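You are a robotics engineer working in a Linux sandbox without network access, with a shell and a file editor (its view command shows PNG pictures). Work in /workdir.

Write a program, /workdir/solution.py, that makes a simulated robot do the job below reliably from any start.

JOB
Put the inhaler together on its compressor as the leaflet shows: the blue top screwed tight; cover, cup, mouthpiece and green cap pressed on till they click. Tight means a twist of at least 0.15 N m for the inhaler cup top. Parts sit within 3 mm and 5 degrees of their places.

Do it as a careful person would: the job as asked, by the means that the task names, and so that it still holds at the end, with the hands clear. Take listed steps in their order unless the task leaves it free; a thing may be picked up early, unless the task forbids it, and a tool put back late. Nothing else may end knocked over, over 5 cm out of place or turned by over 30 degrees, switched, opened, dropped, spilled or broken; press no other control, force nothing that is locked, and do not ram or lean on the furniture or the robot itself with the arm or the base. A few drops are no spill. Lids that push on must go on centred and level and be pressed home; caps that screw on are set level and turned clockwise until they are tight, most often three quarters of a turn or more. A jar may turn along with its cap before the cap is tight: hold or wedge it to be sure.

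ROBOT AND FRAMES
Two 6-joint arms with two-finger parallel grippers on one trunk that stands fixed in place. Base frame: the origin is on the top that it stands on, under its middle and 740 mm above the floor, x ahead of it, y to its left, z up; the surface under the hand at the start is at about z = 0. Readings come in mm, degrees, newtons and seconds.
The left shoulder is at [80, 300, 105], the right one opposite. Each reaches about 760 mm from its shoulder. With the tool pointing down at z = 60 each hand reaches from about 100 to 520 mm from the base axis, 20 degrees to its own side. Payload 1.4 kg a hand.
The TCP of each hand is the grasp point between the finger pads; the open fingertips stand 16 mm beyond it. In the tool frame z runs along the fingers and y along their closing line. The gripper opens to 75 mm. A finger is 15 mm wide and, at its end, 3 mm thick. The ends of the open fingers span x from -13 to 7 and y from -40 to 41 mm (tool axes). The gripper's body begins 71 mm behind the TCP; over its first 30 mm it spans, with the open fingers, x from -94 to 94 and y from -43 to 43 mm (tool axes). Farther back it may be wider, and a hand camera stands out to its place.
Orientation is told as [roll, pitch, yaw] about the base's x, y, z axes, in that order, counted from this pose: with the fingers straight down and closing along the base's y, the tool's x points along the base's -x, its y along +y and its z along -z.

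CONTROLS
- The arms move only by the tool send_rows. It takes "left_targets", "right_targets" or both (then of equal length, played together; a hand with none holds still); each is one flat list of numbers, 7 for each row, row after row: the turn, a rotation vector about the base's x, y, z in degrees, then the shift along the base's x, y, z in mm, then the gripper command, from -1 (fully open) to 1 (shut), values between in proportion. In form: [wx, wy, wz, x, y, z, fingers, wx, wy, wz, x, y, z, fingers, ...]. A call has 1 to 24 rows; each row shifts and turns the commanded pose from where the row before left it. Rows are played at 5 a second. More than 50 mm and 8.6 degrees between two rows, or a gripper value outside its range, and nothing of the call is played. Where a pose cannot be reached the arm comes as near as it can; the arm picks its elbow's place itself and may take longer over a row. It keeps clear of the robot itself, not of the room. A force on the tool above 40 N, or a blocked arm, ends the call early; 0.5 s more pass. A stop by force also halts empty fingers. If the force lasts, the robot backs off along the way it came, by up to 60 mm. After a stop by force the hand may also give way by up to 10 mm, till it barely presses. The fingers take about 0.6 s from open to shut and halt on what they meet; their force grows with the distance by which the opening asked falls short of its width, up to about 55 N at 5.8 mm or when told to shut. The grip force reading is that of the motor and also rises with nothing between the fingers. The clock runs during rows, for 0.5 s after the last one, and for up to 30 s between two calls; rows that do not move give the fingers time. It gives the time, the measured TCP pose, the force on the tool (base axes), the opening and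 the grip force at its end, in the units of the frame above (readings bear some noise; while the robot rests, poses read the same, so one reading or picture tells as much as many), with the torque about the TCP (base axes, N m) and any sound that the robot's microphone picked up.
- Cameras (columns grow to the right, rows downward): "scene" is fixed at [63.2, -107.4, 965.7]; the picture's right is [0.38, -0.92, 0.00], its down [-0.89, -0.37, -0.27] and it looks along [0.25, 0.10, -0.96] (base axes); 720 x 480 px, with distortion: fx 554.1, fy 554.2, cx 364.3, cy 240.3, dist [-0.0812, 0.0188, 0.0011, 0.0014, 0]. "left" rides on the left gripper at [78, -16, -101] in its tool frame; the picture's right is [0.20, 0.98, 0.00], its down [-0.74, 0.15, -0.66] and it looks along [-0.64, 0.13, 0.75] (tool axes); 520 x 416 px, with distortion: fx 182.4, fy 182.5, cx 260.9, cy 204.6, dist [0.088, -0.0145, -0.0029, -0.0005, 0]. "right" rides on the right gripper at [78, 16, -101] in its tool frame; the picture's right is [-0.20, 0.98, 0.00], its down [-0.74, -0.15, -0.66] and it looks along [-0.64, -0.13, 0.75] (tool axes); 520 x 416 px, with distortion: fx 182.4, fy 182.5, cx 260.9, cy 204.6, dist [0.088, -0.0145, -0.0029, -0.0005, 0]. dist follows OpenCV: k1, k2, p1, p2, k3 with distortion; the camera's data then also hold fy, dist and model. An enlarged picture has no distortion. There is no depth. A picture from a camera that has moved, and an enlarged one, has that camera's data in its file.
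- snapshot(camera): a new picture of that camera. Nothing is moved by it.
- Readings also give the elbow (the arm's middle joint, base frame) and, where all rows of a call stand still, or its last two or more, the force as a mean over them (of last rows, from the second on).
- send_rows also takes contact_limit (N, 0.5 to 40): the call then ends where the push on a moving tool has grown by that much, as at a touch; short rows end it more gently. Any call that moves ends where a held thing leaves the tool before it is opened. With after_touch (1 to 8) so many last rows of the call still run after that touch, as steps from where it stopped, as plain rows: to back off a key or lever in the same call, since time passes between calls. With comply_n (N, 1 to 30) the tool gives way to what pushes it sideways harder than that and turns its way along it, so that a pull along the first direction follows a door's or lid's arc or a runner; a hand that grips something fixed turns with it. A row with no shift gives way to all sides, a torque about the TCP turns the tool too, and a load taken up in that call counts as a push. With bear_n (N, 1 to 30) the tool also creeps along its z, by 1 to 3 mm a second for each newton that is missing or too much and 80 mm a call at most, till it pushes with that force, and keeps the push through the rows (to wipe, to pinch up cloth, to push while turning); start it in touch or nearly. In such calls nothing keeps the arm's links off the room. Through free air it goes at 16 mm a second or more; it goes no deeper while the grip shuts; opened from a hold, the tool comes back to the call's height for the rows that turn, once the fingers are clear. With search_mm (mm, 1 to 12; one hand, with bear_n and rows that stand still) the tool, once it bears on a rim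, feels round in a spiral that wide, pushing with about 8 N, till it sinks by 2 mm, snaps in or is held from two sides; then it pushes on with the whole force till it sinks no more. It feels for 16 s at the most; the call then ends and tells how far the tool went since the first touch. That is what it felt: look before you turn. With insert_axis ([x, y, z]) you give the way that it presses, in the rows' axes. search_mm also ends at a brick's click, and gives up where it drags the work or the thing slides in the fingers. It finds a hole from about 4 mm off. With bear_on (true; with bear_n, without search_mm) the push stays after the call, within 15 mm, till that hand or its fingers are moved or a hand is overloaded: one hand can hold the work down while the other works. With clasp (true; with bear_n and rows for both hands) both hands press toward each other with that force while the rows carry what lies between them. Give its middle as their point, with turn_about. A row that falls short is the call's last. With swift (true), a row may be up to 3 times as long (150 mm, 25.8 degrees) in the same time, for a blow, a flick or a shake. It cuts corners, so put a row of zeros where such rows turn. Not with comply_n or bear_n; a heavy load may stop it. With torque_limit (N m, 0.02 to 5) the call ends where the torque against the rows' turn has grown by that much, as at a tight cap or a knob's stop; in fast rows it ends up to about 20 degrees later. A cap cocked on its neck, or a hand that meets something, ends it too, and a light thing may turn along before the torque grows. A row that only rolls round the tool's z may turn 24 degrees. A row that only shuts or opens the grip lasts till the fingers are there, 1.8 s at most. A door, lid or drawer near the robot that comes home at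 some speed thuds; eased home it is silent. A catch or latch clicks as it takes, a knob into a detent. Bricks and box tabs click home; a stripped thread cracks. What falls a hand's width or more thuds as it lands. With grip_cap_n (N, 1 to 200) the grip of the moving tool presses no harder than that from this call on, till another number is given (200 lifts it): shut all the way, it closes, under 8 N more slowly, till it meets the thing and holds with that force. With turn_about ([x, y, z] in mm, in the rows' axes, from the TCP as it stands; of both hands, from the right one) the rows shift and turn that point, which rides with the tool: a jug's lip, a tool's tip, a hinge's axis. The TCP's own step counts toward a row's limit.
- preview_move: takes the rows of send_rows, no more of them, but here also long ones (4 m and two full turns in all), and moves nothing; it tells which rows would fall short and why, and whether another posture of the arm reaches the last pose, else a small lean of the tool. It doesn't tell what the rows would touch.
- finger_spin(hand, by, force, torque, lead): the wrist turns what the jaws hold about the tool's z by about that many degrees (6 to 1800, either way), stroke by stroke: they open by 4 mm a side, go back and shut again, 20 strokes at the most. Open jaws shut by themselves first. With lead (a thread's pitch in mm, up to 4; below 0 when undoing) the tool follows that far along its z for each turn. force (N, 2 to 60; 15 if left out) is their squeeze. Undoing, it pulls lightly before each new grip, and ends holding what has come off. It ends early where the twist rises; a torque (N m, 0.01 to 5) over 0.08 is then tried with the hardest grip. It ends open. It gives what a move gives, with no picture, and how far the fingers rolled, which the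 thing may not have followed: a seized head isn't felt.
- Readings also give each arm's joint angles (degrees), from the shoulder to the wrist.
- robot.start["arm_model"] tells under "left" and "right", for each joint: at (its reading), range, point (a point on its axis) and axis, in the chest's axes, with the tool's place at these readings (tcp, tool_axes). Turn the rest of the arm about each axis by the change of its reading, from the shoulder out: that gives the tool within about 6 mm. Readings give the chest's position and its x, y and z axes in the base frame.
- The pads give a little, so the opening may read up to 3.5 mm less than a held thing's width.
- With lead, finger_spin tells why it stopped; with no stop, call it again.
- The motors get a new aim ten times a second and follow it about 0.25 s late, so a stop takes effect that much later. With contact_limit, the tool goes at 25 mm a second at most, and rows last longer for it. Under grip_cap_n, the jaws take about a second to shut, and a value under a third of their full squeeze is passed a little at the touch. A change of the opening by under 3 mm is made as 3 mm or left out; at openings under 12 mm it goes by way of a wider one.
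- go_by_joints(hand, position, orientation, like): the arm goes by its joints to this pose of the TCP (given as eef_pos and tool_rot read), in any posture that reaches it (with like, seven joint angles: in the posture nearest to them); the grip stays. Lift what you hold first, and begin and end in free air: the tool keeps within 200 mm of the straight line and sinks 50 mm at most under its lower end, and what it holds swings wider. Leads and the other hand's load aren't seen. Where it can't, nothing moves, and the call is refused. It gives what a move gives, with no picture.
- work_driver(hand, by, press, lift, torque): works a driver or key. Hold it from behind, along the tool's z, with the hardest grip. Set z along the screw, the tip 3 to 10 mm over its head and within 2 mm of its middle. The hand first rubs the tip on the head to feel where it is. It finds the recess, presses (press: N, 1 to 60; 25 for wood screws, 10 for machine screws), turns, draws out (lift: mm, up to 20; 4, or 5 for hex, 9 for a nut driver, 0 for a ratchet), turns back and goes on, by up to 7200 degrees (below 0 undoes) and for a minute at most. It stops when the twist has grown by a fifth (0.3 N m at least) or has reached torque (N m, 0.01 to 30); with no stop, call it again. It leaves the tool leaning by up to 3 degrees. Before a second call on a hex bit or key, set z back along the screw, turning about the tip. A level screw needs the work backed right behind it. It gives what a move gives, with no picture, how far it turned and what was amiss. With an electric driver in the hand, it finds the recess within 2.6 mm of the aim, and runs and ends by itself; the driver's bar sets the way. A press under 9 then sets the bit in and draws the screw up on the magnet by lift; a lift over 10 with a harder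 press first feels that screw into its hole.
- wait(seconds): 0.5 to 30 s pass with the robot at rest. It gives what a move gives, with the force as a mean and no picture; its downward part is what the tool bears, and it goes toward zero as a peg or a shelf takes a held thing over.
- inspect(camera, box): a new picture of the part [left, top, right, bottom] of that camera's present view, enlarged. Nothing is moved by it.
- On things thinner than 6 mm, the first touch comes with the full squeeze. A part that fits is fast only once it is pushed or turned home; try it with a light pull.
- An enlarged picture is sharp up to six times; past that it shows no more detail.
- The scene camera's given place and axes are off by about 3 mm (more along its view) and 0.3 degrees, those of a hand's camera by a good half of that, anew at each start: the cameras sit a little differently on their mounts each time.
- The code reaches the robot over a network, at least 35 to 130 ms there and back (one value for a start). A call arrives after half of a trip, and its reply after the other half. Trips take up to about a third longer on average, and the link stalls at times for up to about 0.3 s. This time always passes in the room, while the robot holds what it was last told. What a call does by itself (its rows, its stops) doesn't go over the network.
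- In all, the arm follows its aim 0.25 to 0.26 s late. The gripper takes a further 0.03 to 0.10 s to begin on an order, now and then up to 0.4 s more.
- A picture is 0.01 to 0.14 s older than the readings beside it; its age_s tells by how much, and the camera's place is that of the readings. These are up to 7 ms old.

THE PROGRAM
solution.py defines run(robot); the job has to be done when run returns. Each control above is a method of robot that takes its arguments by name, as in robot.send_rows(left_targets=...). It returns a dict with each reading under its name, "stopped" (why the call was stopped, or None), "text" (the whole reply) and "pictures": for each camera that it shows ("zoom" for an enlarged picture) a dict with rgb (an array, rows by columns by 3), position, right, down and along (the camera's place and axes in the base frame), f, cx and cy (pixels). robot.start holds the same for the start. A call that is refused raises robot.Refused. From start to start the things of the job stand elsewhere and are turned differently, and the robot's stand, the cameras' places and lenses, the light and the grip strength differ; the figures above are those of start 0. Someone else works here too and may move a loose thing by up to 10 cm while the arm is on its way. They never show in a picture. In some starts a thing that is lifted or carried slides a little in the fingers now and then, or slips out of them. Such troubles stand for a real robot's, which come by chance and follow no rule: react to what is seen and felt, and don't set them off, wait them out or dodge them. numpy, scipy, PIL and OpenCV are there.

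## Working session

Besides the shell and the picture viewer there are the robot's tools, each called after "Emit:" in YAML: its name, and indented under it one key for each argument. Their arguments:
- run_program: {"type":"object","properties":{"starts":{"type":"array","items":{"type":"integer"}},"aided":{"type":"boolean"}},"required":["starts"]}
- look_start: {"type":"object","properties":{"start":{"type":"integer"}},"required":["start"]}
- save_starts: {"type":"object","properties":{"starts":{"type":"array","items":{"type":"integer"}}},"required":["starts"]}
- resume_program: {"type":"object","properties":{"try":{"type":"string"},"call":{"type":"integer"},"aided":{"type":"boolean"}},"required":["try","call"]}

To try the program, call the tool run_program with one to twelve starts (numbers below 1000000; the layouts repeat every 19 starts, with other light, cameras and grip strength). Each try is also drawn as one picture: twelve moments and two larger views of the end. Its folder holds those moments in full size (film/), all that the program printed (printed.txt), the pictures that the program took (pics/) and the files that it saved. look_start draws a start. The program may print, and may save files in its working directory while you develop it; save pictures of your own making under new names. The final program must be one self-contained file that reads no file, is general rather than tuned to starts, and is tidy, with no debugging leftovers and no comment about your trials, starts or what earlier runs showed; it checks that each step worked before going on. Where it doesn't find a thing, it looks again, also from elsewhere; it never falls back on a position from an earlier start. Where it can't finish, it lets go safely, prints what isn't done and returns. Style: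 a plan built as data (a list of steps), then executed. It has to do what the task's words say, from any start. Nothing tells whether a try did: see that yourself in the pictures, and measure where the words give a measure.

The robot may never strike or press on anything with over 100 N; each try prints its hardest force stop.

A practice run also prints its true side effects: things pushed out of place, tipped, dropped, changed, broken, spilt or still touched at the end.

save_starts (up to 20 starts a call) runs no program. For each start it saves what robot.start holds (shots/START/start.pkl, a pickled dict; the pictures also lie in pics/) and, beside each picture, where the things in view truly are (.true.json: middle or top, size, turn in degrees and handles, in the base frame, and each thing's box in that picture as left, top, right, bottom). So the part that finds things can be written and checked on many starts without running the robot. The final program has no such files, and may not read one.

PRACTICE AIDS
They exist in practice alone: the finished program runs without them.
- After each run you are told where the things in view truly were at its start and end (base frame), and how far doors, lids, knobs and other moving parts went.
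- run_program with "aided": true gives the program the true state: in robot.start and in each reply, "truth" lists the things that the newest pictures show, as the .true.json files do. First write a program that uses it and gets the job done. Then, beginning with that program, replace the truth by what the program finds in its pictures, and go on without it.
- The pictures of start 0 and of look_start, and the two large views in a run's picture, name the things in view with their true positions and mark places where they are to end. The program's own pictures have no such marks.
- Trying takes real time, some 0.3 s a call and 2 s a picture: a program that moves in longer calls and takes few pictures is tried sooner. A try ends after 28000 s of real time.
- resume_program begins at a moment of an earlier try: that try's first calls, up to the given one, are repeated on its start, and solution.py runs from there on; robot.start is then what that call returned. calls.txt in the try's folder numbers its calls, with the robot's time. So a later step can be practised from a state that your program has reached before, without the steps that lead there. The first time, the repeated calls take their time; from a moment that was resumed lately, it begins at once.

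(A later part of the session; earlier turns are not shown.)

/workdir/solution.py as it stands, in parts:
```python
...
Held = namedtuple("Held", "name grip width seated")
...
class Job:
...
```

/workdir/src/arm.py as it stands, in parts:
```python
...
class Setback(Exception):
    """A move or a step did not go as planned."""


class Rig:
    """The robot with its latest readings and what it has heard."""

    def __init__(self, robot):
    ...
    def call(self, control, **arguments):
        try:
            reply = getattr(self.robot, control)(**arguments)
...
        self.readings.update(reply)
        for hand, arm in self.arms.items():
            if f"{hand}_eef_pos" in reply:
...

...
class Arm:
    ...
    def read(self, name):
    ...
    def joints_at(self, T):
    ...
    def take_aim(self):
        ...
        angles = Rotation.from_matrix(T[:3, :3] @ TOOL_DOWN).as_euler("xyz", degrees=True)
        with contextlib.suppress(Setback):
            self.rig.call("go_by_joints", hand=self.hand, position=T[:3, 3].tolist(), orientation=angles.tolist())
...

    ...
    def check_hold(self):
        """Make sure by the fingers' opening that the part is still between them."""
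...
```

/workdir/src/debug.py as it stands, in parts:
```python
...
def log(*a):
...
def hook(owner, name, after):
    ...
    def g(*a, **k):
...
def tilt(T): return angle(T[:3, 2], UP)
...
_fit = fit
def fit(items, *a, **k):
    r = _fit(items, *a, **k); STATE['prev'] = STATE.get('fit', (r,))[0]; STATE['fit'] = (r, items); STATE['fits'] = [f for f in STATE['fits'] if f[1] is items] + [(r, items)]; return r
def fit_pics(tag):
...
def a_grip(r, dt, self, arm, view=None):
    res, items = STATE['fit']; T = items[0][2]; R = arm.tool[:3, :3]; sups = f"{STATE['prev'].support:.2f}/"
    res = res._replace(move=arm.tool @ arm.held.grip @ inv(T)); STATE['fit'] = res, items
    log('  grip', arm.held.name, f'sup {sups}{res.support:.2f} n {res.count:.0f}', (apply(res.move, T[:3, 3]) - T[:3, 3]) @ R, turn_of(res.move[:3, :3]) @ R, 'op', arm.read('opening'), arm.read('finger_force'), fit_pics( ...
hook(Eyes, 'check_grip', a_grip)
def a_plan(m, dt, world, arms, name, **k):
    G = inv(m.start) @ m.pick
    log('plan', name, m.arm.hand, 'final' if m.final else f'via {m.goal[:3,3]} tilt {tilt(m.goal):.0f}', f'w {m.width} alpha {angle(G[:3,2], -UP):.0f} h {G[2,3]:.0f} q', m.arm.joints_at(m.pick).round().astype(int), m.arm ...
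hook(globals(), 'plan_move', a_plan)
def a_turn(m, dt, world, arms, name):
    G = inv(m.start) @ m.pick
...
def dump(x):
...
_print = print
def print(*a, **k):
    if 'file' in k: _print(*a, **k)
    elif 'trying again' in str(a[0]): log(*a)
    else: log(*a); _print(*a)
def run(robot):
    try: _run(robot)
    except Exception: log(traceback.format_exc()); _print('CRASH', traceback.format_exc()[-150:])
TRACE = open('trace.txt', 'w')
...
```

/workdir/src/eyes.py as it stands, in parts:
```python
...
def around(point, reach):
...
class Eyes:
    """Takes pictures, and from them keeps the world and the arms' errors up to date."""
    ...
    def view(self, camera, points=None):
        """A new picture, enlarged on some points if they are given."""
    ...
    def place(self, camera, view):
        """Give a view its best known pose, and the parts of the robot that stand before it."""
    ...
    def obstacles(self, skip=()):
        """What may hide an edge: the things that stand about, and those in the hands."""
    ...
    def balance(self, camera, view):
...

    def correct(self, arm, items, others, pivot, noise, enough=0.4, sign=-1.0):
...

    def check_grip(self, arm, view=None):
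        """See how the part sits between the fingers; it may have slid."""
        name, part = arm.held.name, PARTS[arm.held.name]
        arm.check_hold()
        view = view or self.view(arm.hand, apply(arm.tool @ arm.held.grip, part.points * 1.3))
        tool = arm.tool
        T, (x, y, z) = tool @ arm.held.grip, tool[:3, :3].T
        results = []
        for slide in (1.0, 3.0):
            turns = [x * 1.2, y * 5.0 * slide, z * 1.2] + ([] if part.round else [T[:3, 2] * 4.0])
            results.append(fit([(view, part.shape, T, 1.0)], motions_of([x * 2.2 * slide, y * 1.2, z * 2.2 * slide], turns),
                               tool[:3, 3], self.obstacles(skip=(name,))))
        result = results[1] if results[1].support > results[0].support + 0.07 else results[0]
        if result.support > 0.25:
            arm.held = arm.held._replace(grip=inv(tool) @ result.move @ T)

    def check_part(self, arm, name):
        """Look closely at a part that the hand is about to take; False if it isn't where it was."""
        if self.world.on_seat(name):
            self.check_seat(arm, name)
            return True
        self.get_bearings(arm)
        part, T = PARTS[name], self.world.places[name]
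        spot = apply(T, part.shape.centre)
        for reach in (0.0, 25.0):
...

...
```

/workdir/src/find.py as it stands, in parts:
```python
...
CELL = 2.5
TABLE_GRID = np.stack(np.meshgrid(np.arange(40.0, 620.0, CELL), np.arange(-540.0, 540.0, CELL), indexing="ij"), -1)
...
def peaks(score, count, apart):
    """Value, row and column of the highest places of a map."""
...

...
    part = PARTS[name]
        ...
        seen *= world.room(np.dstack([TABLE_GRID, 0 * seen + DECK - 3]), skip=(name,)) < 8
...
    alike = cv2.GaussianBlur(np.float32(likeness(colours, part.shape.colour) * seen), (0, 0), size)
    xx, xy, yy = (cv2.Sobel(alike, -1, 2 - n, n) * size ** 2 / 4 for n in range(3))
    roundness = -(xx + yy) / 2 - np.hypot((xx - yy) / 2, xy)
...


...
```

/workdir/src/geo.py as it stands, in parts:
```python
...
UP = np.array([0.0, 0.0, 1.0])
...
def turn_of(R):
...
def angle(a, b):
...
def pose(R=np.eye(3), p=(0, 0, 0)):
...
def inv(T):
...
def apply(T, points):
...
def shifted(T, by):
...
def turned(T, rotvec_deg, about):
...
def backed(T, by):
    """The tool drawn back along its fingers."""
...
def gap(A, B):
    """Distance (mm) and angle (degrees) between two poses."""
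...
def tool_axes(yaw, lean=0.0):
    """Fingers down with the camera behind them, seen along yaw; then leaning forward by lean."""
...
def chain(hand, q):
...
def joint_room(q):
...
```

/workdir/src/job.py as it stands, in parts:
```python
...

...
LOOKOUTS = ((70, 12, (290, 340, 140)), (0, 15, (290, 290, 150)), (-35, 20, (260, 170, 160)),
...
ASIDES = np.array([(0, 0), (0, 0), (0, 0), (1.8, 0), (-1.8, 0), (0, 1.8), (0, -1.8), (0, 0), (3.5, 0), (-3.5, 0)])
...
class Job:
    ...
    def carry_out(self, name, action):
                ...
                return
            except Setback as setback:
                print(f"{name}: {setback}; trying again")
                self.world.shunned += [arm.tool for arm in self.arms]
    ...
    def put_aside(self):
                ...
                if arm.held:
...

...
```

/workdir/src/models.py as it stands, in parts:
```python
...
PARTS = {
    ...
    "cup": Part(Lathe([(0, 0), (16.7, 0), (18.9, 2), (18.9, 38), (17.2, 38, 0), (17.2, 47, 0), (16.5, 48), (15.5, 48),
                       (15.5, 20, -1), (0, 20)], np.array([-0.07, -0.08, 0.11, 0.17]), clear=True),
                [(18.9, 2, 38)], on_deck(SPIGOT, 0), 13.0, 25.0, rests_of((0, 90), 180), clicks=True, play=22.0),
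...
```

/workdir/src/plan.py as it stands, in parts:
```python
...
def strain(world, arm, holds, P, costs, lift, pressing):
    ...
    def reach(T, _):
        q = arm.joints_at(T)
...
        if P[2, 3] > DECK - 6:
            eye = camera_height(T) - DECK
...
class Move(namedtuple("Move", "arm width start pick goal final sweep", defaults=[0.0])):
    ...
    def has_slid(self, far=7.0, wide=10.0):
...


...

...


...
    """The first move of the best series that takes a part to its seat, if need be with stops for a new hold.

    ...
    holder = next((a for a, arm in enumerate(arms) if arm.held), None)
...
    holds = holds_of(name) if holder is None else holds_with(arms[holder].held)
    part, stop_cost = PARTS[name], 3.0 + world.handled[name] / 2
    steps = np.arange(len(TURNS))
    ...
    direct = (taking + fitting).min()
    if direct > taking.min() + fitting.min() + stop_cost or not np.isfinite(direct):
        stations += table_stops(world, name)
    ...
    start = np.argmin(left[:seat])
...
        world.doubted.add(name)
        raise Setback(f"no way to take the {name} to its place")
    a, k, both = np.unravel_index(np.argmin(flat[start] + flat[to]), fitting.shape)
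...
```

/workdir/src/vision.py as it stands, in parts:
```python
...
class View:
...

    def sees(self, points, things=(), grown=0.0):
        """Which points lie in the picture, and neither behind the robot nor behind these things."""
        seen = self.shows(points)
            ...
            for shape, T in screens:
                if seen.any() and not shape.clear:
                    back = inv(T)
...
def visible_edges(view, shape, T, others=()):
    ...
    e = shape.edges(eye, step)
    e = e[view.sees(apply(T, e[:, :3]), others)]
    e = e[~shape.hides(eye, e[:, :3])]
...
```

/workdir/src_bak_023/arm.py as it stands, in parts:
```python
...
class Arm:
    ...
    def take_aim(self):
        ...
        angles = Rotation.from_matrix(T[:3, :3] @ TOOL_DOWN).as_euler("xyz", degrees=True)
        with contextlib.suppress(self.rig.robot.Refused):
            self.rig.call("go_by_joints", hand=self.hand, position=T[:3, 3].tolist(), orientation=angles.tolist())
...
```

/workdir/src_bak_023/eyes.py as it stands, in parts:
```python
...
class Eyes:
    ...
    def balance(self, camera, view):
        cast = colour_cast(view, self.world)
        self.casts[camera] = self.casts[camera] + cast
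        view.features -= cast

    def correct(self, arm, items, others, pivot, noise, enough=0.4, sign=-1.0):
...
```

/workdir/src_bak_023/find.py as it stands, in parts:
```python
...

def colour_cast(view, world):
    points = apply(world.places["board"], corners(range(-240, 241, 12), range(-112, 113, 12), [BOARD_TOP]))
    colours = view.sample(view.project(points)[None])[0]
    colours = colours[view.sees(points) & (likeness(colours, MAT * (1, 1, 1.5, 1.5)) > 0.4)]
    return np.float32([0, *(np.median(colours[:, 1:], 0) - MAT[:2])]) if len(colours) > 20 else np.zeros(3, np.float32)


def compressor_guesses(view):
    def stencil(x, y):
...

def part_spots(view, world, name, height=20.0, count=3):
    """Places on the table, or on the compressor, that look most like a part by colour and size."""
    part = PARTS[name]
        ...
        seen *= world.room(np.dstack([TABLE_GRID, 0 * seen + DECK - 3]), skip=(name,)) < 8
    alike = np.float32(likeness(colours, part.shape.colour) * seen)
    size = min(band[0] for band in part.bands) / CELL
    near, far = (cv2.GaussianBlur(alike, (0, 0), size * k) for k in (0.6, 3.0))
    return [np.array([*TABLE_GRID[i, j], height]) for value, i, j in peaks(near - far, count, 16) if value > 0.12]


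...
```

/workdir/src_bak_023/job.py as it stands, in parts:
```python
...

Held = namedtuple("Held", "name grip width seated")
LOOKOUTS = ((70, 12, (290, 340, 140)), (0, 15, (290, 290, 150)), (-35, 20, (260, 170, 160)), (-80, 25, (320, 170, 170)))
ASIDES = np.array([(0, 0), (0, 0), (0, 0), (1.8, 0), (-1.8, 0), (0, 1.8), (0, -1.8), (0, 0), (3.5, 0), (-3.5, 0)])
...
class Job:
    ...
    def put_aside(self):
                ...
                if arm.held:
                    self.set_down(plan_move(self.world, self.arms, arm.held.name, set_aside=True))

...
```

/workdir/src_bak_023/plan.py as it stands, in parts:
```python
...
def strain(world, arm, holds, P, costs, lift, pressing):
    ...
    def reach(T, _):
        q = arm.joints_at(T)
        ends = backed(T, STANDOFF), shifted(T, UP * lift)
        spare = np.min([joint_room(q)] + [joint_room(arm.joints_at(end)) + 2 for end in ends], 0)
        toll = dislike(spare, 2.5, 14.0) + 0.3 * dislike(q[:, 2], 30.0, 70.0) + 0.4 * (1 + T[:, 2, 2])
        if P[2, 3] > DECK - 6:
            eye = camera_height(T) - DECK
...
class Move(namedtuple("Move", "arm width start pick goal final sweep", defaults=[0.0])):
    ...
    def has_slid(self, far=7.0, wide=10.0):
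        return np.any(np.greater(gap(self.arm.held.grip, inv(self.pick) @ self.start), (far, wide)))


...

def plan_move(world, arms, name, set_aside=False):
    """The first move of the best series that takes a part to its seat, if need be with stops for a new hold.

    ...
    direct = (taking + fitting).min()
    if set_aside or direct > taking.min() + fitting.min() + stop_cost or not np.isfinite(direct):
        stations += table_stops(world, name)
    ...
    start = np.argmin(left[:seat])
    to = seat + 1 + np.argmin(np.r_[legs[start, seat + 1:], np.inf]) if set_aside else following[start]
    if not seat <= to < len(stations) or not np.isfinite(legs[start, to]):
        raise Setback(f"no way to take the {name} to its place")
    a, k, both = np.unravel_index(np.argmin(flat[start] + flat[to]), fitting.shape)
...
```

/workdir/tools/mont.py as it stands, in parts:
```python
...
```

```bash
cd /workdir && cp -r src src_bak_023 && python - <<'EOF'
import re
def sub(path, old, new, count=1):
    s = open(path).read()
    assert s.count(old) >= 1, (path, old[:60])
    assert count != 1 or s.count(old) == 1, (path, old[:60], s.count(old))
    open(path, 'w').write(s.replace(old, new))

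# --- spots by roundness
sub('src/find.py', '''def part_spots(view, world, name, height=20.0, count=3):
    """Places on the table, or on the compressor, that look most like a part by colour and size."""''',
'''def part_spots(view, world, name, height=20.0, count=5):
    """Places on the table, or on the compressor, that look most like a part: round blobs of its colour and size."""''')
sub('src/find.py', '''    alike = np.float32(likeness(colours, part.shape.colour) * seen)
    size = min(band[0] for band in part.bands) / CELL
    near, far = (cv2.GaussianBlur(alike, (0, 0), size * k) for k in (0.6, 3.0))
    return [np.array([*TABLE_GRID[i, j], height]) for value, i, j in peaks(near - far, count, 16) if value > 0.12]
''', '''    size = 0.8 * part.bands[0][0] / CELL
    alike = cv2.GaussianBlur(np.float32(likeness(colours, part.shape.colour) * seen), (0, 0), size)
    xx, xy, yy = (cv2.Sobel(alike, -1, 2 - n, n) * size ** 2 / 4 for n in range(3))
    roundness = -(xx + yy) / 2 - np.hypot((xx - yy) / 2, xy)
    return [np.array([*TABLE_GRID[i, j], height]) for value, i, j in peaks(roundness, count, 16) if value > 0.05]
''')
# --- colour cast
sub('src/find.py', '''def colour_cast(view, world):
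    points = apply(world.places["board"], corners(range(-240, 241, 12), range(-112, 113, 12), [BOARD_TOP]))
    colours = view.sample(view.project(points)[None])[0]
    colours = colours[view.sees(points) & (likeness(colours, MAT * (1, 1, 1.5, 1.5)) > 0.4)]
    return np.float32([0, *(np.median(colours[:, 1:], 0) - MAT[:2])]) if len(colours) > 20 else np.zeros(3, np.float32)


''', '')
sub('src/eyes.py', '''        cast = colour_cast(view, self.world)
        self.casts[camera] = self.casts[camera] + cast
        view.features -= cast
''', '''        """Learn a camera's colour cast from the mat on the board."""
        points = apply(self.world.places["board"], corners(range(-240, 241, 12), range(-112, 113, 12), [BOARD_TOP]))
        colours = view.sample(view.project(points)[None])[0] + self.casts[camera]
        mat = view.sees(points, self.obstacles(), 6.0) & (likeness(colours, MAT * (1, 1, 2, 2)) > 0.4)
        if mat.sum() > 40:
            cast = np.float32([0, *(np.median(colours[mat, 1:], 0) - MAT[:2])])
            view.features += self.casts[camera] - cast
            self.casts[camera] = cast
''')
# --- reach margin
sub('src/plan.py', '''        ends = backed(T, STANDOFF), shifted(T, UP * lift)
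        spare = np.min([joint_room(q)] + [joint_room(arm.joints_at(end)) + 2 for end in ends], 0)
        toll = dislike(spare, 2.5, 14.0) + 0.3 * dislike(q[:, 2], 30.0, 70.0) + 0.4 * (1 + T[:, 2, 2])
''', '''        postures = np.array([q, arm.joints_at(backed(T, STANDOFF)), arm.joints_at(shifted(T, UP * lift))])
        bend = np.maximum(postures[..., 2] - JOINT_LOW[2], 0)
        spare = np.minimum(joint_room(postures) + [[0], [2], [2]], bend ** 2 / 110).min(0)
        if arm.held or world.shunned:  # then what is barely in reach has to do
            spare = np.maximum(spare, 2.5 * (spare > 0.5))
        toll = dislike(spare, 2.5, 14.0) + 0.4 * (1 + T[:, 2, 2])
''')
sub('src/plan.py', '''        return np.any(np.greater(gap(self.arm.held.grip, inv(self.pick) @ self.start), (far, wide)))
''', '''        """Whether the part sits otherwise in the fingers than this move counts on."""
        held = self.arm.held
        return self.final and held.unseen or np.any(np.greater(gap(inv(held.grip), inv(self.start) @ self.pick), (far, wide)))
''')
# --- drop plan
sub('src/plan.py', '''def plan_move(world, arms, name, set_aside=False):
''', '''def plan_drop(world, arm):
    """A move that gets a held part out of the hand: as low, and as near to a way to rest, as the hand can bring it."""
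    held, part = arm.held, PARTS[arm.held.name]
    yaws, leans, spots = np.int_(corners(range(-180, 180, 30), range(-30, 91, 3), range(4))).T
    spots = np.resize(free_spots(world, held.name), (4, 3))[spots]
    tools, width = pose(tool_axes(yaws, leans)), held.width + part.play
    ups = (tools @ held.grip)[:, 2]
    part_low = (ups[:, :3] @ part.points.T).min(1) + ups[:, 3]
    hand_low = (hand_middles(arm.hand, tools, width)[..., 2] - HAND_BALLS[arm.hand][:, 3]).min(1) - 3.0
    tools = shifted(tools, spots - np.outer(np.minimum(part_low, hand_low), UP))
    tilts = [np.abs(np.arccos(np.clip(ups[:, 2], -1, 1)) - math.acos(R[2, 2])) if part.round
             else np.arccos(np.clip(ups[:, :3] @ R[2], -1, 1)) for R, _, steady in part.rests if steady]
    q = arm.joints_at(tools)
    spare = np.minimum(joint_room(q), joint_room(arm.joints_at(backed(tools, STANDOFF))))
    cost = (np.maximum(part_low - hand_low, 0) / 3 + 4 * np.min(tilts, 0) + dislike(spare, 0.0, 20.0)
            + dislike(clearance(world, arm, q, width)[1], 0.0, 30.0))
    if not np.isfinite(cost.min()):
        raise Setback(f"no room to put the {held.name} down")
    return Move(arm, held.width, arm.tool @ held.grip, arm.tool, tools[cost.argmin()] @ held.grip, False)


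def plan_move(world, arms, name):
''')
sub('src/plan.py', '''    holds = holds_of(name) if holder is None else holds_with(arms[holder].held)
''', '''    if holder is not None and arms[holder].held.unseen:
        return plan_drop(world, arms[holder])
    holds = holds_of(name) if holder is None else holds_with(arms[holder].held)
''')
sub('src/plan.py', "    if set_aside or direct > taking", "    if direct > taking")
sub('src/plan.py', '''    to = seat + 1 + np.argmin(np.r_[legs[start, seat + 1:], np.inf]) if set_aside else following[start]
    if not seat <= to < len(stations) or not np.isfinite(legs[start, to]):
        raise Setback''', '''    to = following[start]
    if to < seat and holder is not None:
        return plan_drop(world, arms[holder])
    if to < seat:
        world.doubted.add(name)
        raise Setback''')
sub('src/job.py', '''self.set_down(plan_move(self.world, self.arms, arm.held.name, set_aside=True))''', '''self.set_down(plan_drop(self.world, arm))''')
sub('src/job.py', '''Held = namedtuple("Held", "name grip width seated")''', '''Held = namedtuple("Held", "name grip width seated unseen", defaults=[False])''')
sub('src/job.py', '''LOOKOUTS = ((70, 12, (290, 340, 140)), (0, 15, (290, 290, 150)), (-35, 20, (260, 170, 160)), (-80, 25, (320, 170, 170)))''',
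'''LOOKOUTS = ((70, 12, (290, 340, 140)), (0, 15, (290, 290, 150)), (-35, 20, (260, 170, 160)),
            (-80, 25, (320, 170, 170)), (-125, 20, (220, 170, 150)))''')
# --- refusals
sub('src/arm.py', '''        reply = getattr(self.robot, control)(**arguments)
''', '''        try:
            reply = getattr(self.robot, control)(**arguments)
        except self.robot.Refused as refusal:
            raise Setback(f"{control} was refused: {refusal}") from refusal
''')
sub('src/arm.py', "with contextlib.suppress(self.rig.robot.Refused):", "with contextlib.suppress(Setback):")
EOF
ls runs/*/dump.pkl 2>/dev/null | head -20; grep -h "onseat cone" runs/02*/log.txt | cut -c1-75 | head -40; grep -h "  grip" runs/023*/log.txt | awk '{for(i=1;i<=NF;i++) if($i=="sup"){split($(i+1),a,"/"); m=(a[1]>a[2]?a[1]:a[2]); print $(i-1), m}}' | sort | awk '{a[$1]=a[$1]" "$2} END{for(k in a) print k, substr(a[k],1,110)}'
```

```text
runs/018_start21/dump.pkl
runs/018_start22/dump.pkl
runs/018_start23/dump.pkl
runs/018_start24/dump.pkl
runs/018_start26/dump.pkl
runs/018_start27/dump.pkl
runs/018_start28/dump.pkl
runs/018_start38/dump.pkl
[ 454.9] onseat cone 0.26 [-0.  -0.2 -0.7] tilt 0.1 yaw 0.0 ov104 cone true
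[ 322.9] onseat cone 0.29 [ 0.2 -0.2 -0.8] tilt 0.4 yaw 0.0 ov087 cone true
[ 460.2] onseat cone 0.30 [ 0.1 -0.4 -0.8] tilt 0.2 yaw 0.0 ov112 cone true
[ 291.9] onseat cone 0.63 [-0.1  0.1 -2.5] tilt 0.2 yaw 0.0 ov085 cone true
[ 430.8] onseat cone 0.32 [ 0.  -0.4 -0.9] tilt 0.1 yaw 0.0 ov107 cone true
[ 350.4] onseat cone none ov097 cone true [339.0, -130.0, 115.0] yaw -166.0
[ 362.6] onseat cone 0.52 [ 0.1  0.3 -0.3] tilt 0.2 yaw 0.0 0s ov098 cone t
[ 283.9] onseat cone 0.29 [ 0.3 -0.2 -0.8] tilt 0.4 yaw 104.9 0s ov086 cone
[ 342.4] onseat cone 0.63 [ 0.3 -0.1 -2.6] tilt 0.2 yaw -75.0 1s ov090 cone
[ 483.5] onseat cone 0.33 [ 0.5 -0.3 -1.2] tilt 0.2 yaw -29.9 0s ov123 cone
[ 359.2] onseat cone 0.35 [-0.  -0.2 -0.8] tilt 0.2 yaw -165.0 0s ov094 con
[ 380.6] onseat cone 0.31 [ 0.1 -0.1 -0.6] tilt 0.3 yaw 29.9 0s ov099 cone 
[ 559.4] onseat cone 0.64 [ 0.   0.2 -2.8] tilt 0.2 yaw -150.1 0s ov123 con
[ 440.0] onseat cone 0.60 [-0.2  0.6 -3.2] tilt 0.3 yaw 15.0 0s ov121 cone 
[ 350.1] onseat cone 0.52 [ 0.3 -0.  -1.9] tilt 0.0 yaw 164.9 0s ov085 cone
[ 425.0] onseat cone 0.64 [-0.2 -0.1 -2.5] tilt 0.1 yaw -164.8 0s ov112 con
cap  0.34 0.40 0.42 0.45 0.48 0.48 0.50 0.51 0.51 0.51 0.51 0.52 0.52 0.53 0.53 0.53 0.53 0.53 0.53 0.53 0.54 0.54
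mouthpiece  0.05 0.05 0.06 0.06 0.07 0.41 0.44 0.44 0.44 0.44 0.44 0.44 0.44 0.44 0.44 0.44 0.45 0.45 0.45 0.45 0.45 0.46
cup  0.34 0.35 0.36 0.36 0.36 0.37 0.37 0.37 0.38 0.39 0.39 0.39 0.40 0.40 0.40 0.40 0.41 0.41 0.41 0.41 0.42 0.42
cone  0.22 0.27 0.27 0.30 0.46 0.47 0.48 0.49 0.49 0.49 0.50 0.50 0.50 0.50 0.50 0.50 0.51 0.51 0.51 0.51 0.51 0.51
top  0.31 0.32 0.32 0.34 0.35 0.37 0.37 0.37 0.37 0.38 0.39 0.40 0.40 0.41 0.41 0.42 0.42 0.42 0.42 0.42 0.42 0.42
filter  0.43 0.48 0.50 0.50 0.50 0.50 0.51 0.57 0.57 0.57 0.57 0.58 0.58 0.58 0.59 0.59 0.59 0.59 0.60 0.61 0.61 0.62
cover  0.37 0.43 0.43 0.44 0.44 0.45 0.45 0.46 0.46 0.47 0.47 0.49 0.50 0.50 0.50 0.50 0.50 0.50 0.50 0.51 0.51 0.51
```

```bash
cd /workdir && for d in runs/023_start*; do grep -H "onseat cone" $d/log.txt | head -1 | sed -E 's/^(.*)\/log.txt.*cone ([0-9.]+|none).* (ov[0-9]+).*/\1\/\3.jpg \2/'; done | tee /tmp/l.txt; python tools/mont.py /tmp/m.png 4 380 $(cut -d' ' -f1 /tmp/l.txt | head -8)
```

```text
runs/023_start22/ov097.jpg none
runs/023_start26/ov086.jpg 0.29
runs/023_start30/ov090.jpg 0.63
runs/023_start31/ov123.jpg 0.33
runs/023_start32/ov094.jpg 0.35
runs/023_start33/ov099.jpg 0.31
runs/023_start34/ov123.jpg 0.64
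runs/023_start36/ov121.jpg 0.60
runs/023_start39/ov085.jpg 0.52
runs/023_start44/ov112.jpg 0.64
```

View /tmp/m.png

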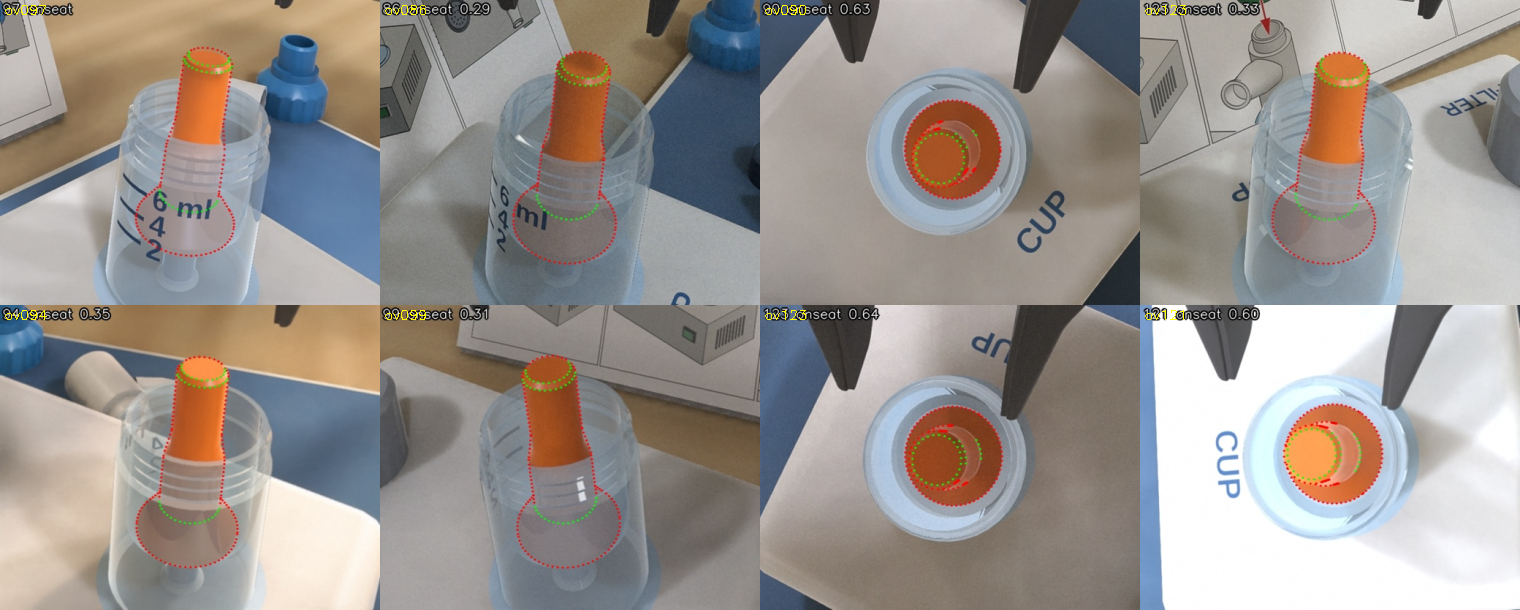

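```bash
cd /workdir && cat > tools/sub.py <<'EOF'
def sub(path, old, new, count=1):
    s = open(path).read()
    assert s.count(old) >= 1, (path, old[:60])
    assert count != 1 or s.count(old) == 1, (path, old[:60], s.count(old))
    open(path, 'w').write(s.replace(old, new))
EOF
python - <<'EOF'
exec(open('/workdir/tools/sub.py').read())
sub('src/vision.py', '''    def sees(self, points, things=(), grown=0.0):
        """Which points lie in the picture, and neither behind the robot nor behind these things."""''',
'''    def sees(self, points, things=(), grown=0.0, through_clear=True):
        """Which points lie in the picture, and neither behind the robot nor behind these things."""''')
sub('src/vision.py', "if seen.any() and not shape.clear:", "if seen.any() and not (shape.clear and through_clear):")
sub('src/vision.py', "    e = e[view.sees(apply(T, e[:, :3]), others)]", "    e = e[view.sees(apply(T, e[:, :3]), others, through_clear=shape.colour is None)]")
sub('src/models.py', "(15.5, 20, -1), (0, 20)], np.array([-0.07", "(15.5, 15, -1), (0, 15)], np.array([-0.07")
s = open('src/eyes.py').read()
a = s.index('    def check_grip('); b = s.index('    def check_part(')
s = s[:a] + '''    def check_grip(self, arm, view=None):
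        """See how the part sits between the fingers; it may have slid along them or swung round."""
        name, part, tool = arm.held.name, PARTS[arm.held.name], arm.tool
        arm.check_hold()
        T, tcp, (x, y, z) = tool @ arm.held.grip, tool[:3, 3], tool[:3, :3].T

        def tried(view, P, slide):
            turns = [x * 1.2, y * 5.0 * slide, z * 1.2] + ([] if part.round else [P[:3, 2] * 4.0 * slide])
            motions = motions_of([x * 2.2 * slide, y * 1.2, z * 2.2 * slide], turns)
            result = fit([(view, part.shape, P, 1.0)], motions, tcp, self.obstacles(skip=(name,)))
            return result._replace(move=result.move @ P)

        view = view or self.view(arm.hand, apply(T, part.points * 1.3))
        best, slid = tried(view, T, 1.0), tried(view, T, 3.0)
        best = slid if slid.support > best.support + 0.07 else best
        if best.support < 0.35 and not arm.held.seated:
            view = self.view(arm.hand, around(tcp + 8 * z, part.shape.radius + 8))
            starts = [shifted(turned(T, y * swung, tcp), z * out) for swung in range(-90, 91, 18) for out in (0, 7)]
            slid = max((tried(view, P, 1.6) for P in starts), key=lambda result: result.evidence)
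            best = slid if slid.support > max(best.support + 0.12, 0.33) else best
        unseen = best.support < 0.2 and not arm.held.seated and self.world.handled[name] < 4
        arm.held = arm.held._replace(grip=inv(tool) @ (best.move if best.support > 0.25 else T), unseen=unseen)

''' + s[b:]
open('src/eyes.py', 'w').write(s)
EOF
cat > tools/t20.py <<'EOF'
exec(open('/workdir/tools/off.py').read())
import time
rng = np.random.default_rng(int(sys.argv[1]))
def load(f):
    with open(f, 'rb') as h:
        while True:
            try: yield pickle.load(h)
            except EOFError: return
for D in sys.argv[2:]:
    seen = set()
    for d in load(D + '/dump.pkl'):
        if (d['name'], d['tag']) in seen or d['tag'] == 'seat': continue
        seen.add((d['name'], d['tag']))
        job = Job(Still(D)); arm = job.rig.arms[d['hand']]; E = job.eyes
        job.world.places = d['places']; job.world.fitted = d['fitted']; E.mounts[arm.hand] = d['mount']; E.casts[arm.hand] = d['cast']
        for a in job.arms: a.told = chain(a.hand, job.parkings(a)[0])[0]
        arm.told = d['tool']; job.rig.readings[f'{arm.hand}_opening'] = d['opening']
        E.view = lambda cam, pts=None: E.place(cam, View(d['pics'][-1], d['cast']))
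        out = []
        for sw, sl in ((0, 0), (rng.uniform(30, 80) * rng.choice([-1, 1]), rng.uniform(0, 5)), (rng.uniform(-10, 10), rng.uniform(6, 10))):
            G = turned(shifted(d['grip'], -UP * sl), (0, sw, 0), np.zeros(3))
            arm.held = Held(d['name'], G, d['opening'] + 1, False); t = time.time()
            E.check_grip(arm); g = arm.held.grip; c = PARTS[d['name']].shape.centre
            out.append(f"({sw:4.0f},{sl:2.0f})-> {np.linalg.norm(apply(g, c) - apply(d['grip'], c)):4.1f}mm {angle(g[:3,2], d['grip'][:3,2]):4.0f}deg {'UNSEEN' if arm.held.unseen else '      '} {time.time()-t:.0f}s")
        print(D[-2:], f"{d['name']:10s}", d['tag'], '  '.join(out), flush=True)
EOF
(python tools/t20.py 1 runs/018_start21 runs/018_start23 runs/018_start24 > /tmp/a.txt 2>&1 & python tools/t20.py 2 runs/018_start27 runs/018_start28 runs/018_start38 > /tmp/b.txt 2>&1; wait); cat /tmp/a.txt /tmp/b.txt
```

```text
21 filter     take (   0, 0)->  0.1mm    0deg        0s  (  56, 1)->  0.2mm    0deg        1s  (   9, 7)->  0.5mm    0deg        0s
21 cover      take (   0, 0)->  0.0mm    0deg        0s  (  51, 4)->  0.0mm    0deg        3s  (  -2, 8)->  0.1mm    0deg        0s
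21 cup        take (   0, 0)->  0.0mm    0deg        0s  (  31, 3)->  3.5mm    5deg        0s  (  -3, 9)->  0.0mm    0deg        0s
21 cone       take (   0, 0)->  0.1mm    0deg        0s  (  45, 2)->  0.9mm    2deg        0s  (  -7, 8)->  0.7mm    2deg        0s
21 top        take (   0, 0)->  0.0mm    0deg        0s  (  40, 4)->  0.0mm    0deg        3s  (  -4, 8)->  0.1mm    0deg        0s
21 mouthpiece take (   0, 0)->  0.0mm    0deg        0s  ( -79, 5)->  0.0mm    0deg        3s  (   4, 8)->  0.1mm    0deg        0s
21 cap        take (   0, 0)->  0.0mm    0deg        0s  (  44, 5)->  0.0mm    0deg        2s  (   0, 6)->  0.2mm    0deg        0s
23 filter     take (   0, 0)->  0.1mm    0deg        0s  ( -61, 4)->  0.3mm    0deg        1s  (   2,10)->  0.0mm    0deg        0s
23 cover      take (   0, 0)->  0.0mm    0deg        0s  (  32, 2)->  0.0mm    0deg        2s  (  -9, 9)->  0.1mm    0deg        0s
23 cup        take (   0, 0)->  0.0mm    0deg        0s  (  73, 3)->  0.0mm    0deg        2s  (  -5, 9)->  0.0mm    0deg        3s
23 cone       take (   0, 0)->  0.5mm    0deg        0s  (  55, 4)->  0.5mm    1deg        1s  (  -7, 9)->  1.1mm    1deg        0s
23 top        take (   0, 0)->  0.0mm    0deg        0s  (  64, 4)->  0.0mm    0deg        3s  (  -6, 9)->  0.2mm    0deg        0s
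23 mouthpiece take (   0, 0)->  0.1mm    0deg        0s  ( -40, 4)->  0.1mm    0deg        3s  (   7,10)->  0.1mm    0deg        0s
23 cap        take (   0, 0)->  0.1mm    0deg        0s  ( -54, 1)->  0.1mm    0deg        2s  ( -10, 9)->  0.0mm    0deg        0s
24 filter     take (   0, 0)->  0.0mm    0deg        0s  ( -66, 1)->  0.1mm    0deg        1s  (  -6, 9)->  0.1mm    0deg        0s
24 cover      take (   0, 0)->  0.0mm    0deg        0s  (  70, 5)->  0.0mm    0deg        3s  (  -7, 8)->  0.1mm    0deg        0s
24 cup        take (   0, 0)->  0.2mm    0deg        0s  (  75, 3)->  0.2mm    0deg        2s  ( -10, 9)->  0.1mm    0deg        0s
24 cone       take (   0, 0)->  1.3mm    1deg        0s  ( -76, 4)->  1.1mm    1deg        1s  (   8, 9)->  0.3mm    0deg        0s
24 top        take (   0, 0)->  0.0mm    0deg        0s  (  42, 1)->  0.0mm    0deg        4s  (   7, 6)->  0.1mm    0deg        0s
24 mouthpiece take (   0, 0)->  0.0mm    0deg        0s  (  71, 1)->  0.0mm    0deg        3s  (  -2, 7)->  0.1mm    0deg        0s
24 cap        take (   0, 0)->  0.0mm    0deg        0s  (  65, 2)->  0.1mm    0deg        1s  ( -10, 7)->  0.2mm    0deg        0s
27 filter     take (   0, 0)->  0.2mm    1deg        0s  ( -43, 4)->  0.1mm    1deg        1s  (  -8, 8)->  0.8mm    1deg        0s
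27 cover      take (   0, 0)->  0.0mm    0deg        0s  ( -66, 1)->  0.0mm    0deg        2s  (  -9, 7)->  0.0mm    0deg        0s
27 cup        take (   0, 0)->  0.0mm    0deg        0s  ( -63, 1)->  0.0mm    0deg        2s  (  -1, 9)->  0.0mm    0deg        0s
27 cone       take (   0, 0)->  0.2mm    0deg        0s  (  51, 3)->  0.5mm    4deg        0s  (   9, 9)->  0.7mm    0deg        0s
27 top        take (   0, 0)->  0.0mm    0deg        0s  ( -50, 2)->  0.1mm    0deg        3s  (   0,10)->  0.3mm    0deg        0s
27 mouthpiece take (   0, 0)->  0.0mm    0deg        0s  ( -69, 2)->  0.1mm    1deg        3s  (   8, 8)->  0.0mm    0deg        0s
27 cap        take (   0, 0)->  0.0mm    0deg        0s  (  65, 1)->  0.1mm    0deg        2s  (  -6,10)->  0.3mm    0deg        0s
28 filter     take (   0, 0)->  0.1mm    0deg        0s  ( -64, 4)->  0.0mm    0deg        1s  (   3, 8)->  0.5mm    0deg        0s
28 cover      take (   0, 0)->  0.0mm    0deg        0s  (  56, 4)->  0.0mm    0deg        3s  (  -1,10)->  0.1mm    0deg        0s
28 cup        take (   0, 0)->  0.0mm    0deg        0s  (  61, 4)->  0.0mm    0deg        2s  (  -0, 9)->  0.1mm    0deg        0s
28 cone       take (   0, 0)->  0.1mm    0deg        0s  (  47, 1)->  0.2mm    0deg        1s  (  -8, 6)->  0.5mm    1deg        0s
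28 top        take (   0, 0)->  0.0mm    0deg        0s  (  65, 2)->  0.0mm    0deg        3s  (   8, 9)->  0.1mm    0deg        0s
28 mouthpiece take (   0, 0)->  3.2mm    1deg        0s  (  49, 3)->  3.2mm    1deg        4s  (   5, 8)->  3.3mm    1deg        0s
28 cap        take (   0, 0)->  0.0mm    0deg        0s  (  40, 1)->  0.1mm    0deg        2s  (  -6, 8)->  0.3mm    0deg        0s
38 filter     take (   0, 0)->  0.0mm    0deg        0s  ( -36, 4)->  0.1mm    0deg        1s  (  -8, 8)->  0.3mm    0deg        0s
38 cover      take (   0, 0)->  0.0mm    0deg        0s  ( -54, 3)->  0.0mm    0deg        2s  (   0,10)->  0.0mm    0deg        0s
38 cup        take (   0, 0)->  0.0mm    0deg        0s  ( -68, 3)->  3.0mm    5deg        3s  (   0,10)->  0.0mm    0deg        0s
38 cone       take (   0, 0)->  0.3mm    0deg        0s  (  41, 3)->  0.5mm    4deg        0s  (   1, 6)->  0.3mm    0deg        0s
38 top        take (   0, 0)->  0.0mm    0deg        0s  ( -45, 4)->  0.0mm    0deg        3s  ( -10, 7)->  0.1mm    0deg        0s
38 mouthpiece take (   0, 0)->  0.0mm    0deg        0s  (  30, 4)->  0.0mm    0deg        4s  (  -8, 6)->  0.0mm    0deg        0s
38 cap        take (   0, 0)->  0.1mm    0deg        0s  ( -79, 2)->  0.0mm    0deg        2s  (  -9, 8)->  0.2mm    0deg        0s
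```

```bash
cd /workdir && python - <<'EOF'
exec(open('/workdir/tools/sub.py').read())
sub('src/arm.py', '''    """A move or a step did not go as planned."""

''', '''    """A move or a step did not go as planned."""


MISHAPS = (Setback, ArithmeticError, LookupError, ValueError, cv2.error)  # a senseless picture may upset the sums, too

''')
sub('src/job.py', "contextlib.suppress(Setback)", "contextlib.suppress(*MISHAPS)", 0)
sub('src/job.py', '''            except Setback as setback:
                print(f"{name}: {setback}; trying again")''', '''            except MISHAPS as mishap:
                print(f"{name}: {mishap}; trying again")''')
sub('src/job.py', '''    except Setback as setback:
        print(f"Stopped: {setback}.")''', '''    except MISHAPS as mishap:
        print(f"Stopped: {mishap}.")''')
sub('src/debug.py', '''    elif 'trying again' in str(a[0]): log(*a)
''', '''    elif 'trying again' in str(a[0]):
        import sys
        log(*a)
        if not isinstance(sys.exc_info()[1], Setback): log('CRASH', traceback.format_exc()); _print('CRASH')
''')
s = open('src/debug.py').read()
s = s.replace("hook(globals(), 'plan_move', a_plan)", "hook(globals(), 'plan_move', a_plan)\nhook(globals(), 'plan_drop', lambda m, dt, world, arm: log('DROP', arm.held.name, m.goal[:3, 3], f'tilt {tilt(m.goal):.0f} unseen {arm.held.unseen}'))")
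s = s.replace("""    res, items = STATE['fit']; T = items[0][2]; R = arm.tool[:3, :3]; sups = f"{STATE['prev'].support:.2f}/"
""", """    res, items = STATE['fit']; T = items[0][2]; R = arm.tool[:3, :3]; sups = '/'.join(f"{s:.2f}" for s in STATE['sups'][:2]) + '/'
    if len(STATE['sups']) > 2: sups += 'MULTI'
    res = res._replace(support=max(STATE['sups']))
""")
s = s.replace("(apply(res.move, T[:3, 3]) - T[:3, 3]) @ R, turn_of(res.move[:3, :3]) @ R, 'op'", "(arm.held.grip - STATE['grip0'])[:3, 3], turn_of(arm.held.grip[:3, :3] @ STATE['grip0'][:3, :3].T), 'op'")
s = s.replace("hook(Eyes, 'check_grip', a_grip)", """hook(Eyes, 'check_grip', a_grip)
_cg = Eyes.check_grip
def cg(self, arm, view=None):
    STATE['sups'] = []; STATE['grip0'] = arm.held.grip; _cg(self, arm, view)
Eyes.check_grip = cg""")
s = s.replace("r = _fit(items, *a, **k); ", "r = _fit(items, *a, **k); STATE.setdefault('sups', []).append(r.support); ")
open('src/debug.py', 'w').write(s)
EOF
grep -n -B8 -A3 "fell short" runs/023_start30/log.txt | cut -c1-420 | head -50; cat tools/fake.py | head -120
```

```text
76-[ 168.0]    >> send_rows None snap
77-[ 168.0]   push 15 [-0.5  0.1 -1.9] F [ 1.5 -0.4 16.1] op 35.9
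78-[ 169.8]   push 18 [-0.2 -0.5 -0.2] F [0.  0.2 2. ] op 35.9
79-[ 173.4]   wide l ok sup 0.85 n 190 [0.3 0.7 0.7] [-0.1 -0.2  0. ] err [-0.6 -0.4  0.7  0.1 -0.2  3.3 -2.9  1.2 -2.9] ov046
80-[ 173.4]   close l ok sup 0.95 n 69 [-0.1  0.2  0.2] [ 0.  0. -0.] err [-0.6 -0.4  0.7  0.  -0.3  3.3 -2.9  1.1 -2.9] ov047 ov048
81-[ 173.4] onseat cover 0.47 [-0.4 -0.2  0.3] tilt 0.2 yaw -120.2 0s ov049 cover true [342.0, 129.0, 89.0] yaw -103.0 tilt 0 z [76.0, 102.0] 
82-[ 173.4] DONE cover real 210
83-[ 173.4] plan cup left final w 37.8 alpha 60 h 35 q [39 40 81 69 58 39] [ 39 -20 137  23 140  39] 1.5s
84:[ 179.8] SETBACK the left arm fell short t: 179.0 | left_eef_pos: [300.2, 8.0, 81.9] | left_tool_rot: [-16.2, 24.3, 0.1] | left_contact_force: [-3.6, 5.3, 6.0] | left_mean force: [-3.48, 5.99, 5.74] | left_ft_torque: [0.59, -0.64, 0.21] | left_opening: 71.9 | left_finger_force: 1.4 | left_joint angles: [35.4, 39.1, 0.0, 70.9, 80.3, 62.9, 36.5] | left_elbow: [212.1, 192.1, 309.8] | right_eef_pos: [92.8, -499.3, 148
85:[ 179.8] cup: the left arm fell short; trying again
86-[ 184.4] plan cup left final w 37.8 alpha 60 h 35 q [39 40 81 69 58 39] [ 39 -20 137  23 140  39] 1.6s
87:[ 188.0] SETBACK the left arm fell short t: 187.2 | left_eef_pos: [299.7, 6.0, 84.4] | left_tool_rot: [-18.1, 24.6, -0.8] | left_contact_force: [6.0, 1.2, 13.3] | left_mean force: [6.71, 0.72, 12.5] | left_ft_torque: [0.93, -1.08, -0.14] | left_opening: 71.7 | left_finger_force: 0.1 | left_joint angles: [35.1, 38.9, 0.0, 71.2, 79.9, 61.3, 35.7] | left_elbow: [212.1, 192.9, 311.0] | right_eef_pos: [93.3, -499.3, 14
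88:[ 188.0] cup: the left arm fell short; trying again
89-[ 192.6] plan cup left via [257.  -17.   26.9] tilt 90 w 37.8 alpha 90 h 11 q [  66   22   99   59   90 -107] [57 33 83 64 90  8] 10.5s
90-[ 210.6]   wide l ok sup 0.86 n 88 [-1.9 -1.3  3. ] [-1.1  0.2  0. ] err [-0.7 -0.1  0.7  0.4  0.3  3.2 -2.9 -0.7 -3.9] ov050
91-[ 210.6]  recognise cup 0.70 [258.9 -10.3  28.1] tilt 90 dir 11 0.4s ov051 cup true [261.0, -12.0, 27.0] yaw 101.0 tilt 90 z [5.0, 49.0]
"""fake.py LAYOUT [trouble 0..1] [seed]: run solution.py's control flow on a mock robot (no real vision)."""
import sys, pickle, os, random, time
L = int(sys.argv[1]); TROUBLE = float(sys.argv[2]) if len(sys.argv) > 2 else 0; random.seed(sys.argv[-1])
src = open('/workdir/solution.py').read(); os.makedirs(f'/tmp/fake{L}', exist_ok=True); os.chdir(f'/tmp/fake{L}')
G = {'__name__': 'x'}; exec(compile(src, 'solution.py', 'exec'), G); globals().update({k: v for k, v in G.items() if k not in ('print', '__name__', 'time')})
start = pickle.load(open(f'/workdir/shots/{L}/start.pkl', 'rb')); TRUE = pickle.load(open(f'/workdir/worlds/{L}.pkl', 'rb'))
bad = lambda p=1.0: random.random() < TROUBLE * p
class Fake:
    class Refused(Exception): pass
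    def __init__(s):
        s.start = start; s.r = {k: v for k, v in start.items() if k != 'pictures'}; s.strokes = 0; s.calls = 0
        s.T = {h: pose(Rotation.from_euler('xyz', start[f'{h}_tool_rot'], degrees=True).as_matrix() @ TOOL_DOWN, start[f'{h}_eef_pos']) for h in SIDE}
        s.mount = {h: inv(s.T[h]) @ View(start['pictures'][h]).told for h in SIDE}
    def reply(s, **k):
        s.calls += 1
        for h, T in s.T.items():
            s.r[f'{h}_eef_pos'] = T[:3, 3].tolist(); s.r[f'{h}_tool_rot'] = Rotation.from_matrix(T[:3, :3] @ TOOL_DOWN).as_euler('xyz', degrees=True).tolist()
        return {**s.r, 'stopped': None, 'heard': None, 'text': '', **k}
    def go_by_joints(s, hand, position, orientation):
        s.T[hand] = pose(Rotation.from_euler('xyz', orientation, degrees=True).as_matrix() @ TOOL_DOWN, position); return s.reply()
    def send_rows(s, left_targets=None, right_targets=None, **k):
        h = 'left' if left_targets else 'right'; rows = np.reshape(left_targets or right_targets, (-1, 7)); extra = {}
        assert len(rows) <= 24 and np.abs(rows[:, 6]).max() <= 1 and np.linalg.norm(rows[:, :3], axis=1).max() < 8.6 and np.linalg.norm(rows[:, 3:6], axis=1).max() < 50, rows
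        for r in rows: s.T[h] = pose(turn(r[:3]) @ s.T[h][:3, :3], s.T[h][:3, 3] + r[3:6])
        s.r['t'] += len(rows) / 5 + .5; want = (1 - rows[-1, 6]) * 37.5
        fr = {}; f = sys._getframe()
        while f: fr.setdefault(f.f_code.co_name, f.f_locals); f = f.f_back
        if want > 1: s.r[f'{h}_opening'] = want; s.r[f'{h}_ft_torque'] = [0, 0, 0]
        elif 'grip_cap_n' in k: s.r[f'{h}_opening'] = 0 if bad(3) and 'press' not in fr else fr['grasp']['move'].width - 1.2 if 'grasp' in fr else s.r[f'{h}_opening'] if 'press' in fr or 'recover' in fr else 42.4
        elif bad(.1): s.r[f'{h}_opening'] = 0; extra['stopped'] = 'the held thing left the tool'
        if 'torque_limit' in k and 'screw_on' in fr:
            s.strokes += 1; s.r[f'{h}_ft_torque'] = [0, 0, .5 * (s.strokes > 12)]
            if s.strokes > 12 and s.strokes % 2: extra['stopped'] = 'torque'
        if fr.get('press', {}).get('force', 0) == 6 and not bad(3): extra['heard'] = 'snap'
        if bad(.05): extra['stopped'] = 'force'
        return s.reply(**extra)
    def snapshot(s, camera, box=None):
        p = dict(start['pictures'][camera])
        if camera in SIDE:
            T = s.T[camera] @ s.mount[camera]; p.update(right=T[:3, 0], down=T[:3, 1], along=T[:3, 2], position=T[:3, 3])
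        return {'pictures': {camera: p}, 'stopped': None}
    def inspect(s, camera, box):
        assert box[0] >= -1e-6 and box[1] >= -1e-6 and box[2] > box[0] and box[3] > box[1], box
        return s.snapshot(camera)
def ffit(items, motions, pivot, others=(), searches=2, start=0):
    return Fit(np.eye(4), 0.1 if bad() else 0.6, 100, motions.T @ motions * .2)
G['_fit' if '_fit' in G else 'fit'] = ffit
G['overlay'] = lambda *a, **k: ''
G['recognise'] = lambda view, world, name, spot, *a: Sighting(TRUE[name], .7) if name in TRUE and not bad() and np.linalg.norm((apply(TRUE[name], PARTS[name].shape.centre) - spot)[:2]) < 40 else Sighting(None, 0.0)
G['part_spots'] = lambda view, world, name, h=20: [apply(TRUE[name], PARTS[name].shape.centre)] if name in TRUE else []
G['find_board'] = lambda view: None if bad(3) else (TRUE['board'], np.eye(4))
G['compressor_guesses'] = lambda view: [TRUE['compressor']]
G['find_leaflet'] = lambda *a: TRUE['leaflet']
_ai = Arm.__init__
def ai(self, *a): _ai(self, *a); self.slack *= 0; self.droop *= 0
Arm.__init__ = ai
_lg = Job.let_go
def lg(self, arm):
    TRUE[arm.held.name] = arm.tool @ arm.held.grip; _lg(self, arm)
Job.let_go = lg
_fos = Eyes.find_on_seat
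def fos(self, *a):
    name = a[1]; r = _fos(self, *a)
    return r if TRUE[name][2, 3] > DECK - 20 or any(x.held for x in self.rig.arms.values()) else Sighting(None, 0.25)
Eyes.find_on_seat = fos
t = time.time(); R = Fake(); G['run'](R); print(f"layout {L}: {R.r['t']:.0f} s, {R.calls} calls, real {time.time() - t:.0f} s")
```

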